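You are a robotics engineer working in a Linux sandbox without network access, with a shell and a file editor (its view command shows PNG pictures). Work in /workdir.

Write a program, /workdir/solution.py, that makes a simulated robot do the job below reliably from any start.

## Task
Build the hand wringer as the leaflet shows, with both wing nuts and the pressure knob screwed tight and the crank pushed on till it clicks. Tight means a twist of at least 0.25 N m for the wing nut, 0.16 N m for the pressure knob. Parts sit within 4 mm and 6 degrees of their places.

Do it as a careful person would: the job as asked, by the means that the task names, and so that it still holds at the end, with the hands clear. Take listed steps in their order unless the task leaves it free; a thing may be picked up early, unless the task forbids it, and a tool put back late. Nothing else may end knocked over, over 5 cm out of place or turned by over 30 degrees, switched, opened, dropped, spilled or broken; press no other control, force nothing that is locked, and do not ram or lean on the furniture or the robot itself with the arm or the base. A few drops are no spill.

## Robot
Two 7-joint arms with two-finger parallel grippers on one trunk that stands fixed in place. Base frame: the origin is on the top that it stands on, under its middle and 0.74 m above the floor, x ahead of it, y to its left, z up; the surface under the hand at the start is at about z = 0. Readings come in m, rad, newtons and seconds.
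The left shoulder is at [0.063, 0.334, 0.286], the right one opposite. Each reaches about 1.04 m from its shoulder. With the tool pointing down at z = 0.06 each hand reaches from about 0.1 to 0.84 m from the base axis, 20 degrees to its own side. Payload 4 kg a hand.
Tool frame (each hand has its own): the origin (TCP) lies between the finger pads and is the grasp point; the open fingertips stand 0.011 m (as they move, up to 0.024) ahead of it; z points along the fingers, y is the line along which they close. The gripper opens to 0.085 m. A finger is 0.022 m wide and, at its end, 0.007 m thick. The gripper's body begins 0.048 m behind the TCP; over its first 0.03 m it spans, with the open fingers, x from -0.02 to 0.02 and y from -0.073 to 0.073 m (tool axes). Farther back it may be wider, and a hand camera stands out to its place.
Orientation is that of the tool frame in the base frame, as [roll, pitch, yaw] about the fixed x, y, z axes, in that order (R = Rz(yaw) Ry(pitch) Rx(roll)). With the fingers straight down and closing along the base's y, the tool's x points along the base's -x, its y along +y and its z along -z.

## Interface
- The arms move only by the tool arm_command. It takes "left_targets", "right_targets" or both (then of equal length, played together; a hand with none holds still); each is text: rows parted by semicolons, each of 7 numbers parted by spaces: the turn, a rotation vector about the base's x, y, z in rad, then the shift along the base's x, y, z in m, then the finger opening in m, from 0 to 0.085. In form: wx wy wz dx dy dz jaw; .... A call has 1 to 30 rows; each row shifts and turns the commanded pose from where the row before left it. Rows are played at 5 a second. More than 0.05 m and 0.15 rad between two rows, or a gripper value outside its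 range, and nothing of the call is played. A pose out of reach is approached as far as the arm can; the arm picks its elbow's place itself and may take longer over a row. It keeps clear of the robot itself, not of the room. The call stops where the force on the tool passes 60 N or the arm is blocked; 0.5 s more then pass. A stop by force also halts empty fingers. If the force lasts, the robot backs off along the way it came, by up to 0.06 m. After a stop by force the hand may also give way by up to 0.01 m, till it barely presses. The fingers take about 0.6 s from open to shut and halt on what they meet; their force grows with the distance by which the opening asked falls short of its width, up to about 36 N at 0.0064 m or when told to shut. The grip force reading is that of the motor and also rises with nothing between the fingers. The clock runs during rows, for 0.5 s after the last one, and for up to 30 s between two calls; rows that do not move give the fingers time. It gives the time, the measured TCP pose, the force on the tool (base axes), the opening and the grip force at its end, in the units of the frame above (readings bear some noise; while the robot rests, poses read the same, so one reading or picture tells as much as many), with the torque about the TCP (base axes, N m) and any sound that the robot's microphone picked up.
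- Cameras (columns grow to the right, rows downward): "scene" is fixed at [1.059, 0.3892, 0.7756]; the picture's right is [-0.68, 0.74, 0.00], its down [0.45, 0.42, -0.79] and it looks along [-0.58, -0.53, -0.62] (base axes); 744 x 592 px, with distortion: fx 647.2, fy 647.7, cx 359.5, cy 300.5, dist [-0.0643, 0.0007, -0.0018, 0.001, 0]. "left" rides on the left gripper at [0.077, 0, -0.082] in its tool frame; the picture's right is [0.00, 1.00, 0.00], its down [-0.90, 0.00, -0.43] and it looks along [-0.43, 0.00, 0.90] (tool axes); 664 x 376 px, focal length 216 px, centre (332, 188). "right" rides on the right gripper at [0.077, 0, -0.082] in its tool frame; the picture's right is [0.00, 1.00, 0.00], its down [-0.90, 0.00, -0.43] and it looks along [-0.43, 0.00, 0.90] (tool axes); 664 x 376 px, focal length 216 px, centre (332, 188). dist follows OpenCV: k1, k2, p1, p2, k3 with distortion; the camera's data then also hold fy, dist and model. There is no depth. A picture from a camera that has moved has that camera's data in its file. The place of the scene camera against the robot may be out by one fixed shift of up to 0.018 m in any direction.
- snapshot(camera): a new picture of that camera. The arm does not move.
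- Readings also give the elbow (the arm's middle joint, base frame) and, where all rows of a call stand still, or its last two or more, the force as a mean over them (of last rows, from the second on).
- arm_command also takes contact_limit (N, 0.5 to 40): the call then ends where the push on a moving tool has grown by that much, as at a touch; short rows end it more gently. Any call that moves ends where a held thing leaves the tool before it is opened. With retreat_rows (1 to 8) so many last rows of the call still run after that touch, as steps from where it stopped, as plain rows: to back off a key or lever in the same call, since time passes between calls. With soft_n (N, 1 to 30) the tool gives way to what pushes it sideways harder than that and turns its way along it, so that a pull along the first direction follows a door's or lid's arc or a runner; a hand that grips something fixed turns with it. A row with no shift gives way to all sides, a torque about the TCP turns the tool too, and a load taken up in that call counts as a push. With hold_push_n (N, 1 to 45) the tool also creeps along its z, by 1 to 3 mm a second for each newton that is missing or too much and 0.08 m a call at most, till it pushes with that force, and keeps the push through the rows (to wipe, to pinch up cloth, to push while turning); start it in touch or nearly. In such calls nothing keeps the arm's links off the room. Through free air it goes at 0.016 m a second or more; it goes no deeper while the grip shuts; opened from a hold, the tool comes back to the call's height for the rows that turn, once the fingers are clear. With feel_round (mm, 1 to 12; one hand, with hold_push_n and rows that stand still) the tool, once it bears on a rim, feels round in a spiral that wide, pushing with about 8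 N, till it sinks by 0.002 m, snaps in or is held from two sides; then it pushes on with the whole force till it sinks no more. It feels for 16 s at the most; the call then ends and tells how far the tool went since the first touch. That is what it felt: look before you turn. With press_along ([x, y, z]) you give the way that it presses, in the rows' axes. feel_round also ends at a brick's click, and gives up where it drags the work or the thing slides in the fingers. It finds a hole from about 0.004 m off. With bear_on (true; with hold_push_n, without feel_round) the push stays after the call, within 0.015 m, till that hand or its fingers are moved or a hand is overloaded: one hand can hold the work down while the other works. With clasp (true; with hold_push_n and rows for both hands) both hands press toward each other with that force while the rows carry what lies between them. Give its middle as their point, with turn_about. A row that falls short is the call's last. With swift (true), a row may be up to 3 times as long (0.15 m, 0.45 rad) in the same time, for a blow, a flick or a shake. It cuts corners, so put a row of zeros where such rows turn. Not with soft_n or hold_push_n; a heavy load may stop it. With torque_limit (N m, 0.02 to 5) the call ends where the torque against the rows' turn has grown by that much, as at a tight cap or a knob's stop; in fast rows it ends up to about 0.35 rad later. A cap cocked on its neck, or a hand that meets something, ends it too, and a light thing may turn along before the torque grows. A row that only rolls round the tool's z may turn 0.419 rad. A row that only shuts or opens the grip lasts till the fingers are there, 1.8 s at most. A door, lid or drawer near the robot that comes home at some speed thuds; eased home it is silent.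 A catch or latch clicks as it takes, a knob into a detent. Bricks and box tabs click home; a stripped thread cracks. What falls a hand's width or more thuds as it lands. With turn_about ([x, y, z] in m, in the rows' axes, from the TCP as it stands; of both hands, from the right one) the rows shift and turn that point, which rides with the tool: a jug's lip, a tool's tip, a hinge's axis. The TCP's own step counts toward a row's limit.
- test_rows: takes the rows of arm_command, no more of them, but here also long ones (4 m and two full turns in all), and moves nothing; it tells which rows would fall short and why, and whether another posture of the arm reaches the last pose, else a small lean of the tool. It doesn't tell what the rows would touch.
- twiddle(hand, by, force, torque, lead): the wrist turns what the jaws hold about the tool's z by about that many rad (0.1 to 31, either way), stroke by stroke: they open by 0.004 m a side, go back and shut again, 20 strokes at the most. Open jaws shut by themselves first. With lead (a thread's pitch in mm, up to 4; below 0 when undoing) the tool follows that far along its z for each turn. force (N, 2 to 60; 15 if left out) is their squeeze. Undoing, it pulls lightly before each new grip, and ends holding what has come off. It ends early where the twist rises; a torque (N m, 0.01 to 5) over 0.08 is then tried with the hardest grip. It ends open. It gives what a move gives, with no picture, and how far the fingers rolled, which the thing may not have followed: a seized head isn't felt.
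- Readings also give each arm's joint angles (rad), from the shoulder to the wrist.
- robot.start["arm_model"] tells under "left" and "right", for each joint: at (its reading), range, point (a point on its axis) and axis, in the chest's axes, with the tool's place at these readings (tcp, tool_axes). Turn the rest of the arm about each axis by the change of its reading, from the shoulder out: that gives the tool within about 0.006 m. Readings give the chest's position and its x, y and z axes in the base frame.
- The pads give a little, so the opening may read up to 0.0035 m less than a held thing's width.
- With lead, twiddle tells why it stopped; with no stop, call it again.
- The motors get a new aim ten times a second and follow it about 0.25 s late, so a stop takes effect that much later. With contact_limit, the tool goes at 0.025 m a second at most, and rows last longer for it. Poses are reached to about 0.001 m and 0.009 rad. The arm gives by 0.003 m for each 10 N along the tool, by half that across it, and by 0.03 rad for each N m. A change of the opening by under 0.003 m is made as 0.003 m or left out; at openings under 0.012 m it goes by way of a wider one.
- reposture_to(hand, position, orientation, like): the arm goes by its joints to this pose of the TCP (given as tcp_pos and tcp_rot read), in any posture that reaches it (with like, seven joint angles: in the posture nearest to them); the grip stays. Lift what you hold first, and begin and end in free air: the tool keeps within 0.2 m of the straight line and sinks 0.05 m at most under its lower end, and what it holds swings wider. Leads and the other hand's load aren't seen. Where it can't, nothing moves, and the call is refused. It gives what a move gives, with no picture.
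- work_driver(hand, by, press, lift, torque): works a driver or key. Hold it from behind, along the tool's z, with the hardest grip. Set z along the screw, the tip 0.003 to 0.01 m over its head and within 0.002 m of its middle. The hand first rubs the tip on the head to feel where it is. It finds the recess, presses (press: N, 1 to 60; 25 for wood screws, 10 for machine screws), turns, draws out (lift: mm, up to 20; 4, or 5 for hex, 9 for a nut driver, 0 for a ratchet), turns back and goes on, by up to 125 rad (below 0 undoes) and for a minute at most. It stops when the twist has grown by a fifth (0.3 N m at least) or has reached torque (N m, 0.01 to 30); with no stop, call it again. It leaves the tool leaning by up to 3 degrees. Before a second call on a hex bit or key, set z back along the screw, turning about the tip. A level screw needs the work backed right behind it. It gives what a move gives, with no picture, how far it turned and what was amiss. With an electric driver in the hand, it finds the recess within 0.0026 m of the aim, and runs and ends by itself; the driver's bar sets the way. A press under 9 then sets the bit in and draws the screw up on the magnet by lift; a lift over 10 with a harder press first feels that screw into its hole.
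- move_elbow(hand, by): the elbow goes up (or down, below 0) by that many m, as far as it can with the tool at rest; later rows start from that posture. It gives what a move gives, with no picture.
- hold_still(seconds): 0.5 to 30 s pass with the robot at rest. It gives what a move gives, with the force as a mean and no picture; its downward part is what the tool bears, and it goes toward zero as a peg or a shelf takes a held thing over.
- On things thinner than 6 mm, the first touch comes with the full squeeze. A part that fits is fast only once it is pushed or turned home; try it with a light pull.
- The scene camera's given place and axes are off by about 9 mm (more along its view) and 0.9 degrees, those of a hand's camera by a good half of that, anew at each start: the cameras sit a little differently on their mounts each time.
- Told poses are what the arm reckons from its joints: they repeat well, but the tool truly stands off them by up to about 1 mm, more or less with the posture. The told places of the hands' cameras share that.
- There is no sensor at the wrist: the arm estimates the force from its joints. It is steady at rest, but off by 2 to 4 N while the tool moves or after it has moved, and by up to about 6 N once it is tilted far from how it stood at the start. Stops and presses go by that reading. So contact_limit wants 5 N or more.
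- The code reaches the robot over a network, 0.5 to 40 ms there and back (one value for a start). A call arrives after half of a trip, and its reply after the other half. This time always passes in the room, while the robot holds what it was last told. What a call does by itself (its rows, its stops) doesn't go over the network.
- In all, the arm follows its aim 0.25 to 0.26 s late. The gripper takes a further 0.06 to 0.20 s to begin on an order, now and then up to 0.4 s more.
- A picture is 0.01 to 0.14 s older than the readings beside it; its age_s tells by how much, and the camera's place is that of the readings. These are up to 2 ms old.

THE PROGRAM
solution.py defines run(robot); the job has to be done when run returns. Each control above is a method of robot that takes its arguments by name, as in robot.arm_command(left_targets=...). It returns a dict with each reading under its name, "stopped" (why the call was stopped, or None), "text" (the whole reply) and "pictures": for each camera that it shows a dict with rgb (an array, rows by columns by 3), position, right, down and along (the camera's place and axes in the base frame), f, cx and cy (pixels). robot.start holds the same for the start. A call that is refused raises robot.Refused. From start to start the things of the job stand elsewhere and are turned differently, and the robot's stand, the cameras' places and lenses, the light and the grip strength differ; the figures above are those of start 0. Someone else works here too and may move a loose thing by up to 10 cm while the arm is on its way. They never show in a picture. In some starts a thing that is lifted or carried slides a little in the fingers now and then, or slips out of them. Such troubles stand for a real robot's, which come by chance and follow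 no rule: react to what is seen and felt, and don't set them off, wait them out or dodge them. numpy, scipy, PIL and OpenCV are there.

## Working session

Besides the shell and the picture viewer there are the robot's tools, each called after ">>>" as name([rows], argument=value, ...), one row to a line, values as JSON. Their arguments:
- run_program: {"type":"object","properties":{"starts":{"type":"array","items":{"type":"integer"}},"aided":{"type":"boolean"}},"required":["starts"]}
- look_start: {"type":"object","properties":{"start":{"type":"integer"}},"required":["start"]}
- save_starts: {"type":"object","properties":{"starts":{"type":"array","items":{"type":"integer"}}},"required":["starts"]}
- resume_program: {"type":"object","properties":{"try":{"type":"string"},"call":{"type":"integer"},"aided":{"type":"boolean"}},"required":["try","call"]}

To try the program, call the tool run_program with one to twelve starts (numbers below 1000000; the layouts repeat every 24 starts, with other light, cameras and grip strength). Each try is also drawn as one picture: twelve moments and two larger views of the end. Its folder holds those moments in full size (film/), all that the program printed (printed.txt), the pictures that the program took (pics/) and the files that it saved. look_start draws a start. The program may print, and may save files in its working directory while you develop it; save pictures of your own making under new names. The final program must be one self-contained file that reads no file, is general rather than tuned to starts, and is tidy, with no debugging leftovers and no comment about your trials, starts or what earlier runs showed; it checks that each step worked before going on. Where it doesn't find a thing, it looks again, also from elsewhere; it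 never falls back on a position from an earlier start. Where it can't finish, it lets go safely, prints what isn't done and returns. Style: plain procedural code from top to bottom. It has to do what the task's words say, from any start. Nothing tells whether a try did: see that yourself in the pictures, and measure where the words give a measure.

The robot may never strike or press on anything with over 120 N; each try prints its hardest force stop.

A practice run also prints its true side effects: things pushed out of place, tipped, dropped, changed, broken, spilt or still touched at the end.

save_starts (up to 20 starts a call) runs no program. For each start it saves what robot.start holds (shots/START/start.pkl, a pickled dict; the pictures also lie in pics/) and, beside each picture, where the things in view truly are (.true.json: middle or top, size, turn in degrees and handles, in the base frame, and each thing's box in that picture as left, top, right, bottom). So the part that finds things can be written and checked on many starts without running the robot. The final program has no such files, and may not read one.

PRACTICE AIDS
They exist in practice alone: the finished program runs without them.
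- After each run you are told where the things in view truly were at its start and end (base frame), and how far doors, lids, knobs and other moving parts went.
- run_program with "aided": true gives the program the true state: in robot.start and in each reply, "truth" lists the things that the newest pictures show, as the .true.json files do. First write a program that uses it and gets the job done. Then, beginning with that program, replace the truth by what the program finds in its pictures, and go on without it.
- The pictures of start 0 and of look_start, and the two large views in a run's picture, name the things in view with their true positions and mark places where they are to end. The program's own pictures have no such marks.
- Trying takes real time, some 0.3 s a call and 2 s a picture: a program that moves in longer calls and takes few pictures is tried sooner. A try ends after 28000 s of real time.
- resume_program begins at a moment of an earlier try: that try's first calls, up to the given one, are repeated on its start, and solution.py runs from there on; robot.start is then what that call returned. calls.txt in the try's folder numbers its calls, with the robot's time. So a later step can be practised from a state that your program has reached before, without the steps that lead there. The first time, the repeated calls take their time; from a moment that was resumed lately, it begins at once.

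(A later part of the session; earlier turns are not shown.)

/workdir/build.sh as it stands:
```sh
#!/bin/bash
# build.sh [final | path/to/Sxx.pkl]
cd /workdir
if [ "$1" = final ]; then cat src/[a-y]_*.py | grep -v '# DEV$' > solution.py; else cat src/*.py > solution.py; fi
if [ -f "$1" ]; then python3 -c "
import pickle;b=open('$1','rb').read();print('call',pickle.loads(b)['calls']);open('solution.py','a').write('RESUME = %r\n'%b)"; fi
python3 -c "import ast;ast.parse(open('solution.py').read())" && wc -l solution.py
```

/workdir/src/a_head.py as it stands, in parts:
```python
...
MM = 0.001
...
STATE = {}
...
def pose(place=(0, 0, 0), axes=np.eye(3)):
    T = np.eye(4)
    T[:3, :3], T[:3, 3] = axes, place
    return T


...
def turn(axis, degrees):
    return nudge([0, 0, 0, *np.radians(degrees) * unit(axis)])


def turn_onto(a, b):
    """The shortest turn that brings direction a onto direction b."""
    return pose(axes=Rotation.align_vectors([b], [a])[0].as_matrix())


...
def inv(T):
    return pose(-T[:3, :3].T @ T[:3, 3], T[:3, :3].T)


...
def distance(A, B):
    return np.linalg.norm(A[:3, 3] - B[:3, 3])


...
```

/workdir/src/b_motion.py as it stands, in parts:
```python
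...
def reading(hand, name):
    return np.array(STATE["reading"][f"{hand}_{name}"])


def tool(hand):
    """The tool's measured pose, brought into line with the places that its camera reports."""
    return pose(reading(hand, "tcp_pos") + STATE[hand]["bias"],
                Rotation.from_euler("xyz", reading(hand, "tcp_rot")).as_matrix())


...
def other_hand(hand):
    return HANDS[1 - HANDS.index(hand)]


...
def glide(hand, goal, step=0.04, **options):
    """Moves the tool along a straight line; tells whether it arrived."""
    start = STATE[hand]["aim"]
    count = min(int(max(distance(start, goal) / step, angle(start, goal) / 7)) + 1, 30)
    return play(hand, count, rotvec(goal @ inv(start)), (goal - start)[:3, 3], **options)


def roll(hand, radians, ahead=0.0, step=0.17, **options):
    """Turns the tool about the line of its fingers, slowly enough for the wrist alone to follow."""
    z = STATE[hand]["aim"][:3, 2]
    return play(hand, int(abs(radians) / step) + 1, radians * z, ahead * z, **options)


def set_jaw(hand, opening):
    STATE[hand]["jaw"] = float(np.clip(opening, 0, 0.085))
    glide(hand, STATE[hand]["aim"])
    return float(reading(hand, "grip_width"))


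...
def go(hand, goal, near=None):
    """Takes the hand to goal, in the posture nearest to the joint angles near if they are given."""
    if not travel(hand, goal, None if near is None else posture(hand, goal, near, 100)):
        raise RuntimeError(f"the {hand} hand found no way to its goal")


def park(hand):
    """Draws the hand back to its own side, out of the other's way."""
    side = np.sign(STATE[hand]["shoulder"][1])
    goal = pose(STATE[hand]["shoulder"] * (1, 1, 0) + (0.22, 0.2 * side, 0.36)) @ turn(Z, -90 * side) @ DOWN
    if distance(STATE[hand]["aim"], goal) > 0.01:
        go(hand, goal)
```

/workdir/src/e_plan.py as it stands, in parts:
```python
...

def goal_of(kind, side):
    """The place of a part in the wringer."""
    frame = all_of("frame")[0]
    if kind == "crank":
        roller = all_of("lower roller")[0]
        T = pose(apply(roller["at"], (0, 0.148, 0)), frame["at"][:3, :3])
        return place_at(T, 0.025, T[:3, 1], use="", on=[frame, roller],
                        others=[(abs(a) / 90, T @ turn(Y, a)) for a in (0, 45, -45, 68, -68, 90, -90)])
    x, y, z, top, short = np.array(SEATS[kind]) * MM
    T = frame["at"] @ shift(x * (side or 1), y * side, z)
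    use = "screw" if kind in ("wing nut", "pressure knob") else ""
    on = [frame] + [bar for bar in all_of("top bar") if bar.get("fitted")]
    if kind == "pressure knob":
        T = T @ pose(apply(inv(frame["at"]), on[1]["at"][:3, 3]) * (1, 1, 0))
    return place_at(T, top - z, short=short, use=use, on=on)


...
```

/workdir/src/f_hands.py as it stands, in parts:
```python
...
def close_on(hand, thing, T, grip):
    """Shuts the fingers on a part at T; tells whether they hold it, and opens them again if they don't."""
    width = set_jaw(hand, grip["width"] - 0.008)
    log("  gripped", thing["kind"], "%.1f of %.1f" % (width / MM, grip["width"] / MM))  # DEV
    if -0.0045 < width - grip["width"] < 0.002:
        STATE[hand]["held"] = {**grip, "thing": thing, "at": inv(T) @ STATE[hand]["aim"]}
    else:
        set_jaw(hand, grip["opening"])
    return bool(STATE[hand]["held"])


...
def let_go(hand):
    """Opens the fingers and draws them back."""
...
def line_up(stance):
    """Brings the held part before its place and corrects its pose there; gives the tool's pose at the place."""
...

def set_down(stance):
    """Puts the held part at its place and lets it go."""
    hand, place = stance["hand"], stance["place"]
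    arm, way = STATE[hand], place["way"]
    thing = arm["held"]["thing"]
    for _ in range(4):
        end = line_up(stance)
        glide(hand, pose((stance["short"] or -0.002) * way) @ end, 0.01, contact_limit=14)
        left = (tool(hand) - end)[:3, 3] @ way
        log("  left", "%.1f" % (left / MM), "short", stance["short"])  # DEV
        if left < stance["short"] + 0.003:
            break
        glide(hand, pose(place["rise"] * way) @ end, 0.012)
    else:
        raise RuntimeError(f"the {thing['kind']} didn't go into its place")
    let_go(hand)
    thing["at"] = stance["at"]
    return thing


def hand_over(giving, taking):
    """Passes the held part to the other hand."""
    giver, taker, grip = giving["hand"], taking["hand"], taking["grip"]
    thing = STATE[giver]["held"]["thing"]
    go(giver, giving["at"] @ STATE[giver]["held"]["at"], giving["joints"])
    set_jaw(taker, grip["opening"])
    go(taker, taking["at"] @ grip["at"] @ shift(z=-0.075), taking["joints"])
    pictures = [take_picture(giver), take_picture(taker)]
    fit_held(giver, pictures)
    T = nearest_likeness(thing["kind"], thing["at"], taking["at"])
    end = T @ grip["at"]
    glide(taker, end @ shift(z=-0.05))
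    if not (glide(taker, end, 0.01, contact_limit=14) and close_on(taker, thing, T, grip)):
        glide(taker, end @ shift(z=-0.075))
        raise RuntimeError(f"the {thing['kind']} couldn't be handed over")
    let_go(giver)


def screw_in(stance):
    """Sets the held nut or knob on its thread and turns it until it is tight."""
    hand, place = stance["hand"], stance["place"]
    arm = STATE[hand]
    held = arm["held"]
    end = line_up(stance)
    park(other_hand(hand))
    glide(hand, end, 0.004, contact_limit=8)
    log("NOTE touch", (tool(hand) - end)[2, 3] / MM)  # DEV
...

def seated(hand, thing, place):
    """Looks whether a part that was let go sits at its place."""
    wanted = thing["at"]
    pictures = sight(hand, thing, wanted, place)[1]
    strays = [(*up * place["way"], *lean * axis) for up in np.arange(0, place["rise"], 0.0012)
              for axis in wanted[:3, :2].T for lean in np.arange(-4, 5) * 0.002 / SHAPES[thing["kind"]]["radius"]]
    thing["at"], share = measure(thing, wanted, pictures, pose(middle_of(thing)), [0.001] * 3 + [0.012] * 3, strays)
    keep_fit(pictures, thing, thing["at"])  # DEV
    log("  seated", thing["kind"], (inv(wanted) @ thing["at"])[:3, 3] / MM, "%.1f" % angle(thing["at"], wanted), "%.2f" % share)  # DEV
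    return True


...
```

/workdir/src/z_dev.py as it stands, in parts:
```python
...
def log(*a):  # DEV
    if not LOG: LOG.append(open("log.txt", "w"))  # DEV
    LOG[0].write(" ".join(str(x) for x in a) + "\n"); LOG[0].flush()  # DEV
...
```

```bash
cd /workdir && grep -n -B12 -A6 "left the tool" runs/0{09,10,11}*/log.txt | cut -c1-200 | head -60; grep -E "seated|gripped" runs/009*/log.txt runs/011*/log.txt | cut -c1-150
```

```text
runs/009_start0/log.txt-1072-refound leaf spring 2.13 moved [ 0.503  0.828 -0.994] 179.9 low -0.7
runs/009_start0/log.txt-1073-  TRUTH 71 est-true [ 0.141  0.455 -0.997] yaw 87.7 178.0 tilt 0 true in frame [ 47.12  353.547  10.146]
runs/009_start0/log.txt-1074-276 arm_command {} 594.6 
runs/009_start0/log.txt-1075-    right off [-0.042  0.037 -0.067] 0.3 q [ 0.902  0.738  0.012  1.621 -0.016  0.784 -0.925] F [0.4 0.  1. ] w 38.4
runs/009_start0/log.txt-1076-277 arm_command {'contact_limit': 14} 596.3 
runs/009_start0/log.txt-1077-    right off [-0.042 -0.363 -0.067] 0.3 q [ 0.902  0.791  0.012  1.641 -0.017  0.712 -0.925] F [0.5 0.2 0.7] w 38.4
runs/009_start0/log.txt-1078-278 arm_command {} 597.9 
runs/009_start0/log.txt-1079-    right off [ 0.058 -0.363  0.233] 0.3 q [ 0.902  0.791  0.012  1.641 -0.017  0.71  -0.923] F [0.9 0.  1.1] w 23.9
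runs/009_start0/log.txt-1080-  gripped leaf spring 23.9 of 24.0
runs/009_start0/log.txt-1081-279 arm_command {} 599.2 
runs/009_start0/log.txt-1082-    right off [ 0.258 -0.463  0.233] 0.2 q [ 0.904  0.721  0.012  1.618 -0.017  0.805 -0.925] F [ 1.  -0.2 -3.2] w 23.9
runs/009_start0/log.txt-1083-route right [array([0.372, 0.064, 0.233]), array([ 0.325, -0.29 ,  0.255])] [ 0.325 -0.29   0.205]
runs/009_start0/log.txt:1084:280 arm_command {} 600.6 stopped in row 3 (right hand): the held thing left the tool; the commanded pose is now the measured one
runs/009_start0/log.txt-1085-    right off [ -0.042   0.437 -86.267] 0.2 q [ 0.913  0.611  0.019  1.545 -0.009  0.984 -0.934] F [ 1.3 -0.2 -0.2] w 15.6
--
runs/010_start0/log.txt-31-refound leaf spring 2.12 moved [ 0.415  0.762 -1.191] 179.9 low -0.9
runs/010_start0/log.txt-32-  TRUTH 71 est-true [ 0.052  0.39  -1.194] yaw 87.6 178.0 tilt 0 true in frame [ 47.12  353.547  10.146]
runs/010_start0/log.txt-33-276 arm_command {} 594.5 
runs/010_start0/log.txt-34-    right off [ 0.524  0.125 -0.395] 0.3 q [ 0.902  0.742  0.007  1.621 -0.007  0.782 -0.929] F [ 0.6 -0.6  0. ] w 38.4
runs/010_start0/log.txt-35-277 arm_command {'contact_limit': 14} 596.2 
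runs/010_start0/log.txt-36-    right off [ 0.124 -0.375 -0.295] 0.3 q [ 0.902  0.792  0.009  1.641 -0.009  0.71  -0.927] F [1.5 0.5 0.4] w 38.4
runs/010_start0/log.txt-37-278 arm_command {} 597.6 
runs/010_start0/log.txt-38-    right off [ 0.124 -0.475 -0.295] 0.3 q [ 0.902  0.792  0.009  1.641 -0.009  0.71  -0.927] F [1.5 0.4 0.3] w 23.9
runs/010_start0/log.txt-39-  gripped leaf spring 23.9 of 24.0
runs/010_start0/log.txt-40-279 arm_command {} 598.9 
runs/010_start0/log.txt-41-    right off [-0.176 -0.375 -0.295] 0.3 q [ 0.904  0.723  0.009  1.618 -0.009  0.803 -0.929] F [ 1.3  0.2 -2.2] w 23.9
runs/010_start0/log.txt-42-route right [array([0.372, 0.064, 0.232]), array([ 0.325, -0.29 ,  0.255])] [ 0.325 -0.29   0.205]
runs/010_start0/log.txt:43:280 arm_command {} 600.4 stopped in row 3 (right hand): the held thing left the tool; the commanded pose is now the measured one
runs/010_start0/log.txt-44-    right off [ -0.276  -0.375 -86.795] 0.3 q [ 0.904  0.611  0.01   1.548 -0.007  0.983 -0.929] F [ 1.   0.2 -0.9] w 16.8
runs/010_start0/log.txt-45-TROUBLE the leaf spring slipped out of the fingers
runs/010_start0/log.txt-46-281 arm_command {} 601.5 
runs/010_start0/log.txt-47-    right off [0.1 0.2 0.2] 0.1 q [ 0.904  0.611  0.01   1.548 -0.007  0.981 -0.929] F [ 1.4  0.3 -0.9] w 85.1
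runs/010_start0/log.txt-48-route right [array([0.372, 0.064, 0.146]), array([0.436, 0.064, 0.181])] [0.436 0.064 0.181]
runs/010_start0/log.txt-49-282 reposture_to {'hand': 'right'} 606.7 
--
runs/010_start0/log.txt-503-refound washer 2.03 moved [-0.012  1.641 -0.596] 0.5 low 14.7
runs/010_start0/log.txt-504-  TRUTH 99 est-true [-0.544  0.039 -0.977] yaw -0.1 87.0 tilt 0 true in frame [236.764  67.318  17.422]
runs/010_start0/log.txt-505-412 arm_command {} 880.2 
runs/010_start0/log.txt-506-    right off [0.    0.158 0.449] 0.2 q [ 0.211  0.745  0.003  1.581 -0.009  0.819 -0.204] F [0.5 0.3 1.1] w 36.1
runs/010_start0/log.txt-507-413 arm_command {'contact_limit': 14} 881.9 
runs/010_start0/log.txt-508-    right off [-0.4   -0.042 -0.451] 0.3 q [ 0.209  0.796  0.003  1.6   -0.009  0.747 -0.204] F [ 1.6 -0.6  2.2] w 36.1
runs/010_start0/log.txt-509-414 arm_command {} 883.5 
runs/010_start0/log.txt-510-    right off [-0.4   -0.142 -0.051] 0.3 q [ 0.209  0.794  0.003  1.6   -0.009  0.749 -0.204] F [ 1.3 -0.6  2.8] w 22.1
runs/010_start0/log.txt-511-  gripped washer 22.1 of 22.2
runs/010_start0/log.txt-512-415 arm_command {} 884.8 
runs/010_start0/log.txt-513-    right off [ 0.4   -0.042 -0.151] 0.3 q [ 0.211  0.728  0.003  1.573 -0.009  0.841 -0.204] F [ 2.  -0.2 -0.2] w 22.1
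runs/010_start0/log.txt-514-route right [array([ 0.561, -0.222,  0.079]), array([ 0.344, -0.402,  0.276])] [ 0.344 -0.402  0.226]
runs/010_start0/log.txt:515:416 reposture_to {'hand': 'right'} 886.9 stopped (right hand): the held thing left the tool; the commanded pose is now the measured one
runs/010_start0/log.txt-516-    right off [ 208.663  159.181 -174.071] 137.6 q [ 0.168  0.668 -0.005  1.606 -0.002  0.862 -0.386] F [ 1.  -0.1  0. ] w 14.0
runs/010_start0/log.txt-517-TROUBLE the washer slipped out of the fingers
runs/010_start0/log.txt-518-417 arm_command {} 888.0 
runs/010_start0/log.txt-519-    right off [0.  0.2 0. ] 0.5 q [ 0.166  0.67  -0.009  1.606  0.     0.862 -0.379] F [ 0.6  0.3 -0.4] w 85.1
runs/010_start0/log.txt-520-route right [array([ 0.553, -0.243,  0.102]), array([ 0.617, -0.243,  0.181])] [ 0.617 -0.243  0.181]
runs/010_start0/log.txt-521-418 reposture_to {'hand': 'right'} 893.2 
runs/009_start0/log.txt:  gripped drip pan 58.0 of 57.6
runs/009_start0/log.txt:  seated drip pan [-0.134  0.172 -0.527] 1.1 0.89
runs/009_start0/log.txt:  gripped lower bearing 29.7 of 29.6
runs/009_start0/log.txt:  seated lower bearing [-0.044 -0.123  1.117] 0.6 0.65
runs/009_start0/log.txt:  gripped lower bearing 29.7 of 29.6
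runs/009_start0/log.txt:  seated lower bearing [-0.643 -0.154  0.789] 0.5 0.73
runs/009_start0/log.txt:  gripped lower roller 39.6 of 40.0
runs/009_start0/log.txt:  seated lower roller [0.395 0.222 2.039] 0.2 0.87
runs/009_start0/log.txt:  gripped upper roller 39.6 of 40.0
runs/009_start0/log.txt:  seated upper roller [-0.778 -0.125  1.406] 0.5 0.88
runs/009_start0/log.txt:  gripped upper bearing 29.7 of 29.6
runs/009_start0/log.txt:  seated upper bearing [ 0.096 -0.579  2.475] 0.5 0.73
runs/009_start0/log.txt:  gripped upper bearing 29.7 of 29.6
runs/009_start0/log.txt:  seated upper bearing [0.451 0.378 1.726] 2.1 0.83
runs/009_start0/log.txt:  gripped leaf spring 23.9 of 24.0
runs/011_start0/log.txt:  gripped leaf spring 23.9 of 24.0
runs/011_start0/log.txt:  seated leaf spring [0.993 0.499 1.407] 1.9 0.90
runs/011_start0/log.txt:  gripped top bar 55.9 of 56.0
runs/011_start0/log.txt:  seated top bar [0.351 0.308 0.734] 0.4 0.86
runs/011_start0/log.txt:  gripped washer 22.1 of 22.2
runs/011_start0/log.txt:  seated washer [0.221 0.122 0.485] 0.0 0.90
runs/011_start0/log.txt:  gripped washer 22.1 of 22.2
runs/011_start0/log.txt:  seated washer [0.215 0.343 0.982] 0.0 0.87
runs/011_start0/log.txt:  gripped wing nut 17.9 of 18.0
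runs/011_start0/log.txt:  seated wing nut [ 0.004  0.294 -0.179] 0.3 0.67
runs/011_start0/log.txt:  gripped wing nut 17.9 of 18.0
```

```bash
cd /workdir && python3 - <<'EOF'
s=open('src/f_hands.py').read()
a=s.index("def screw_in(stance):"); b=s.index("def seated(")
new='''def wrist_turn(hand):
    return STATE[hand]["signs"][6] * reading(hand, "joint angles")[6]


def twist(hand):
    """The torque that works against tightening."""
    return -reading(hand, "ft_torque") @ tool(hand)[:3, 2]


def wind(hand, zero, tight):
    """Turns what the fingers hold until the wrist stands at a quarter turn; tells whether the twist reached tight."""
    for _ in range(12):
        rest = np.pi / 2 - wrist_turn(hand)
        if rest < 0.15:
            break
        if STATE["reading"]["stopped"] or twist(hand) - zero > 0.6 * tight:
            roll(hand, 0.08, step=0.05)
        else:
            roll(hand, rest, 0.0005 * rest, 0.125, torque_limit=0.42)
        log("NOTE wind", "q7 %.2f twist %.2f w %.1f z %.1f" % (wrist_turn(hand), twist(hand) - zero, reading(hand, "grip_width") / MM, tool(hand)[2, 3] / MM), reading(hand, "wrist_force"))  # DEV
        if twist(hand) - zero > tight:
            return True
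    return False


def screw_in(stance):
    """Sets the held nut or knob on its thread and turns it, half a turn at a time, until it is tight."""
    hand, grip = stance["hand"], stance["grip"]
    arm = STATE[hand]
    thing = arm["held"]["thing"]
    lead_in, tight = THREADS[thing["kind"]]
    joints = np.r_[stance["joints"][:6], -1.9 * arm["signs"][6]]
    spun = turn(Z, np.degrees((stance["joints"] - joints)[6] * arm["signs"][6]))
    end = lower_in({**stance, "at": stance["at"] @ spun, "joints": joints}, 0.0, lead_in)
    home, arm["held"] = end @ inv(arm["held"]["at"]) @ grip["at"], None
    height, zeros = (tool(hand) - end)[2, 3], [0.0]
    park(other_hand(hand))
    for _ in range(int(lead_in / 0.0006) + 8):
        if wind(hand, np.mean(zeros), tight):
            break
        set_jaw(hand, 0.048)
        roll(hand, -np.pi)
        zeros.append(twist(hand))
        height = max(height - 0.0006, 0.002)
        for _ in range(3):
            arm["aim"] = tool(hand)
            goal = pose(home[:3, 3] + height * Z, (turn_onto(arm["aim"][:3, 2], home[:3, 2]) @ arm["aim"])[:3, :3])
            if glide(hand, goal, 0.004) and distance(tool(hand), goal) < 0.002:
                break
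        if not -0.0045 < set_jaw(hand, 0) - grip["width"] < 0.005:
            break
    set_jaw(hand, 0.048)
    let_go(hand)
    thing["at"] = stance["at"]


def push_on(stance):
    """Pushes the held crank onto its shaft until it clicks."""
    hand, place = stance["hand"], stance["place"]
    end = line_up(stance)
    for limit in (10, 20, 30, 40):
        glide(hand, pose(-0.012 * place["way"]) @ end, 0.003, contact_limit=limit)
        log("NOTE push", limit, (tool(hand) - end)[:3, 3] / MM, reading(hand, "wrist_force"), STATE["reading"].keys() - {"text"} if limit == 10 else "")  # DEV
    STATE[hand]["held"]["thing"]["at"] = stance["at"]
    thing = STATE[hand]["held"]["thing"]
    let_go(hand)
    thing["at"] = stance["at"]


'''
s=s[:a]+new+s[b:]
a=s.index("def set_down(stance):"); b=s.index("def hand_over(")
new='''def lower_in(stance, aim, slack):
    """Lowers the held part to within slack of its place, aiming so far short; gives the tool's pose at the place."""
    hand, place = stance["hand"], stance["place"]
    for _ in range(4):
        end = line_up(stance)
        glide(hand, pose(aim * place["way"]) @ end, 0.01, contact_limit=12)
        left = (tool(hand) - end)[:3, 3] @ place["way"]
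        log("  left", "%.1f" % (left / MM), "slack", slack)  # DEV
        if left < slack:
            return end
        glide(hand, pose(place["rise"] * place["way"]) @ end, 0.012)
    raise RuntimeError(f"the {STATE[hand]['held']['thing']['kind']} didn't go into its place")


def set_down(stance):
    """Puts the held part at its place and lets it go."""
    thing = STATE[stance["hand"]]["held"]["thing"]
    lower_in(stance, stance["short"] or -0.002, stance["short"] + 0.003)
    let_go(stance["hand"])
    thing["at"] = stance["at"]


'''
s=s[:a]+new+s[b:]
s=s.replace('''width = set_jaw(hand, grip["width"] - 0.008)''','''width = set_jaw(hand, grip["width"] - (0.008 if thing["kind"] == "drip pan" else 0.018))''')
s=s.replace('''"%.1f of %.1f" % (width / MM, grip["width"] / MM))''','''"%.1f of %.1f" % (width / MM, grip["width"] / MM), reading(hand, "gripper_force"))''')
open('src/f_hands.py','w').write(s)
s=open('src/e_plan.py').read()
s=s.replace('''

def goal_of(''','''# How far above its seat a nut or knob may first meet its thread, and the twist up to which it is turned.
THREADS = {"wing nut": (0.0105, 0.55), "pressure knob": (0.021, 0.45)}


def goal_of(''')
open('src/e_plan.py','w').write(s)
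EOF
./build.sh runs/011_start0/S12.pkl; ls runs/011_start0/*.pkl | grep S; grep -c . runs/011_start0/calls.txt; sed -n '533,537p' runs/011_start0/calls.txt | cut -c1-150
```

```text
call 535
1811 solution.py
runs/011_start0/S07.pkl
runs/011_start0/S08.pkl
runs/011_start0/S09.pkl
runs/011_start0/S10.pkl
runs/011_start0/S11.pkl
runs/011_start0/S12.pkl
979
533 1073.0 s reposture_to
534 1073.0 s snapshot
535 1073.1 s snapshot
536 1076.6 s reposture_to
537 1079.4 s reposture_to
```

>>> resume_program(try="011_start0", call=535, aided=true)

```text
start 0: the program crashed; ended at 2192 s after 389 calls; force stops 0; side effects: none; picture: runs/017_start0/film.png
truly, at the start (base frame, m): drip pan middle [0.475, 0.198, 0.011], turned 157.0 degrees; lower bearing middle [0.453, -0.41, 0.013], turned 70.0 degrees; upper bearing middle [0.571, -0.595, 0.013], turned 24.0 degrees; lower bearing middle [0.369, -0.457, 0.013], turned -27.0 degrees; upper bearing middle [0.548, -0.53, 0.013], turned 165.0 degrees; lower roller middle [0.364, -0.537, 0.026], turned 93.0 degrees; upper roller middle [0.386, -0.616, 0.026], turned 93.0 degrees; leaf spring middle [0.372, 0.064, 0.01], turned 178.0 degrees; top bar middle [0.356, -0.77, 0.01], turned 15.0 degrees; wringer washer middle [0.559, -0.277, 0.017], turned 89.0 degrees; wringer washer middle [0.56, -0.223, 0.017], turned 89.0 degrees; feed board middle [0.312, -0.044, 0.006], turned -162.0 degrees; wing nut middle [0.497, -0.148, 0.011], turned 93.0 degrees; wing nut middle [0.49, -0.345, 0.011], turned 140.0 degrees; pressure knob middle [0.47, -0.253, 0.017], turned 14.0 degrees; wringer crank middle [0.56, 0.022, 0.012], turned 163.0 degrees
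truly, at the end (base frame, m): drip pan middle [0.325, -0.29, 0.027], turned 90.0 degrees; lower bearing middle [0.326, -0.402, 0.069], turned 90.0 degrees; upper bearing middle [0.325, -0.178, 0.125], turned 90.0 degrees; lower bearing middle [0.325, -0.178, 0.069], turned 90.0 degrees; upper bearing middle [0.325, -0.402, 0.127], turned -90.0 degrees; lower roller middle [0.326, -0.273, 0.078], turned 0.0 degrees; upper roller middle [0.324, -0.29, 0.117], turned -180.0 degrees; leaf spring middle [0.326, -0.29, 0.149], turned -90.0 degrees; top bar middle [0.325, -0.289, 0.175], turned -90.0 degrees; wringer washer middle [0.307, -0.178, 0.178], turned -113.0 degrees; wringer washer middle [0.345, -0.401, 0.178], turned -129.0 degrees; feed board middle [0.312, -0.044, 0.006], turned -162.0 degrees; wing nut middle [0.306, -0.178, 0.19], turned -46.0 degrees; wing nut middle [0.344, -0.402, 0.192], turned 106.0 degrees; pressure knob middle [0.562, -0.157, 0.035], turned 95.0 degrees; wringer crank middle [0.56, 0.022, 0.012], turned 163.0 degrees
the pressure knob wasn't found again
the pressure knob wasn't found again
the pressure knob wasn't found again
the pressure knob wasn't found again
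the pressure knob wasn't found again
the pressure knob wasn't found again
the pressure knob wasn't found again
Traceback (most recent call last):
  File "solution.py", line 1770, in run
    bring(thing, goal_of(kind, side))
    ~~~~~^^^^^^^^^^^^^^^^^^^^^^^^^^^^
  File "solution.py", line 1753, in bring
    raise RuntimeError(f"the {thing['kind']} couldn't be fitted")
RuntimeError: the pressure knob couldn't be fitted
```

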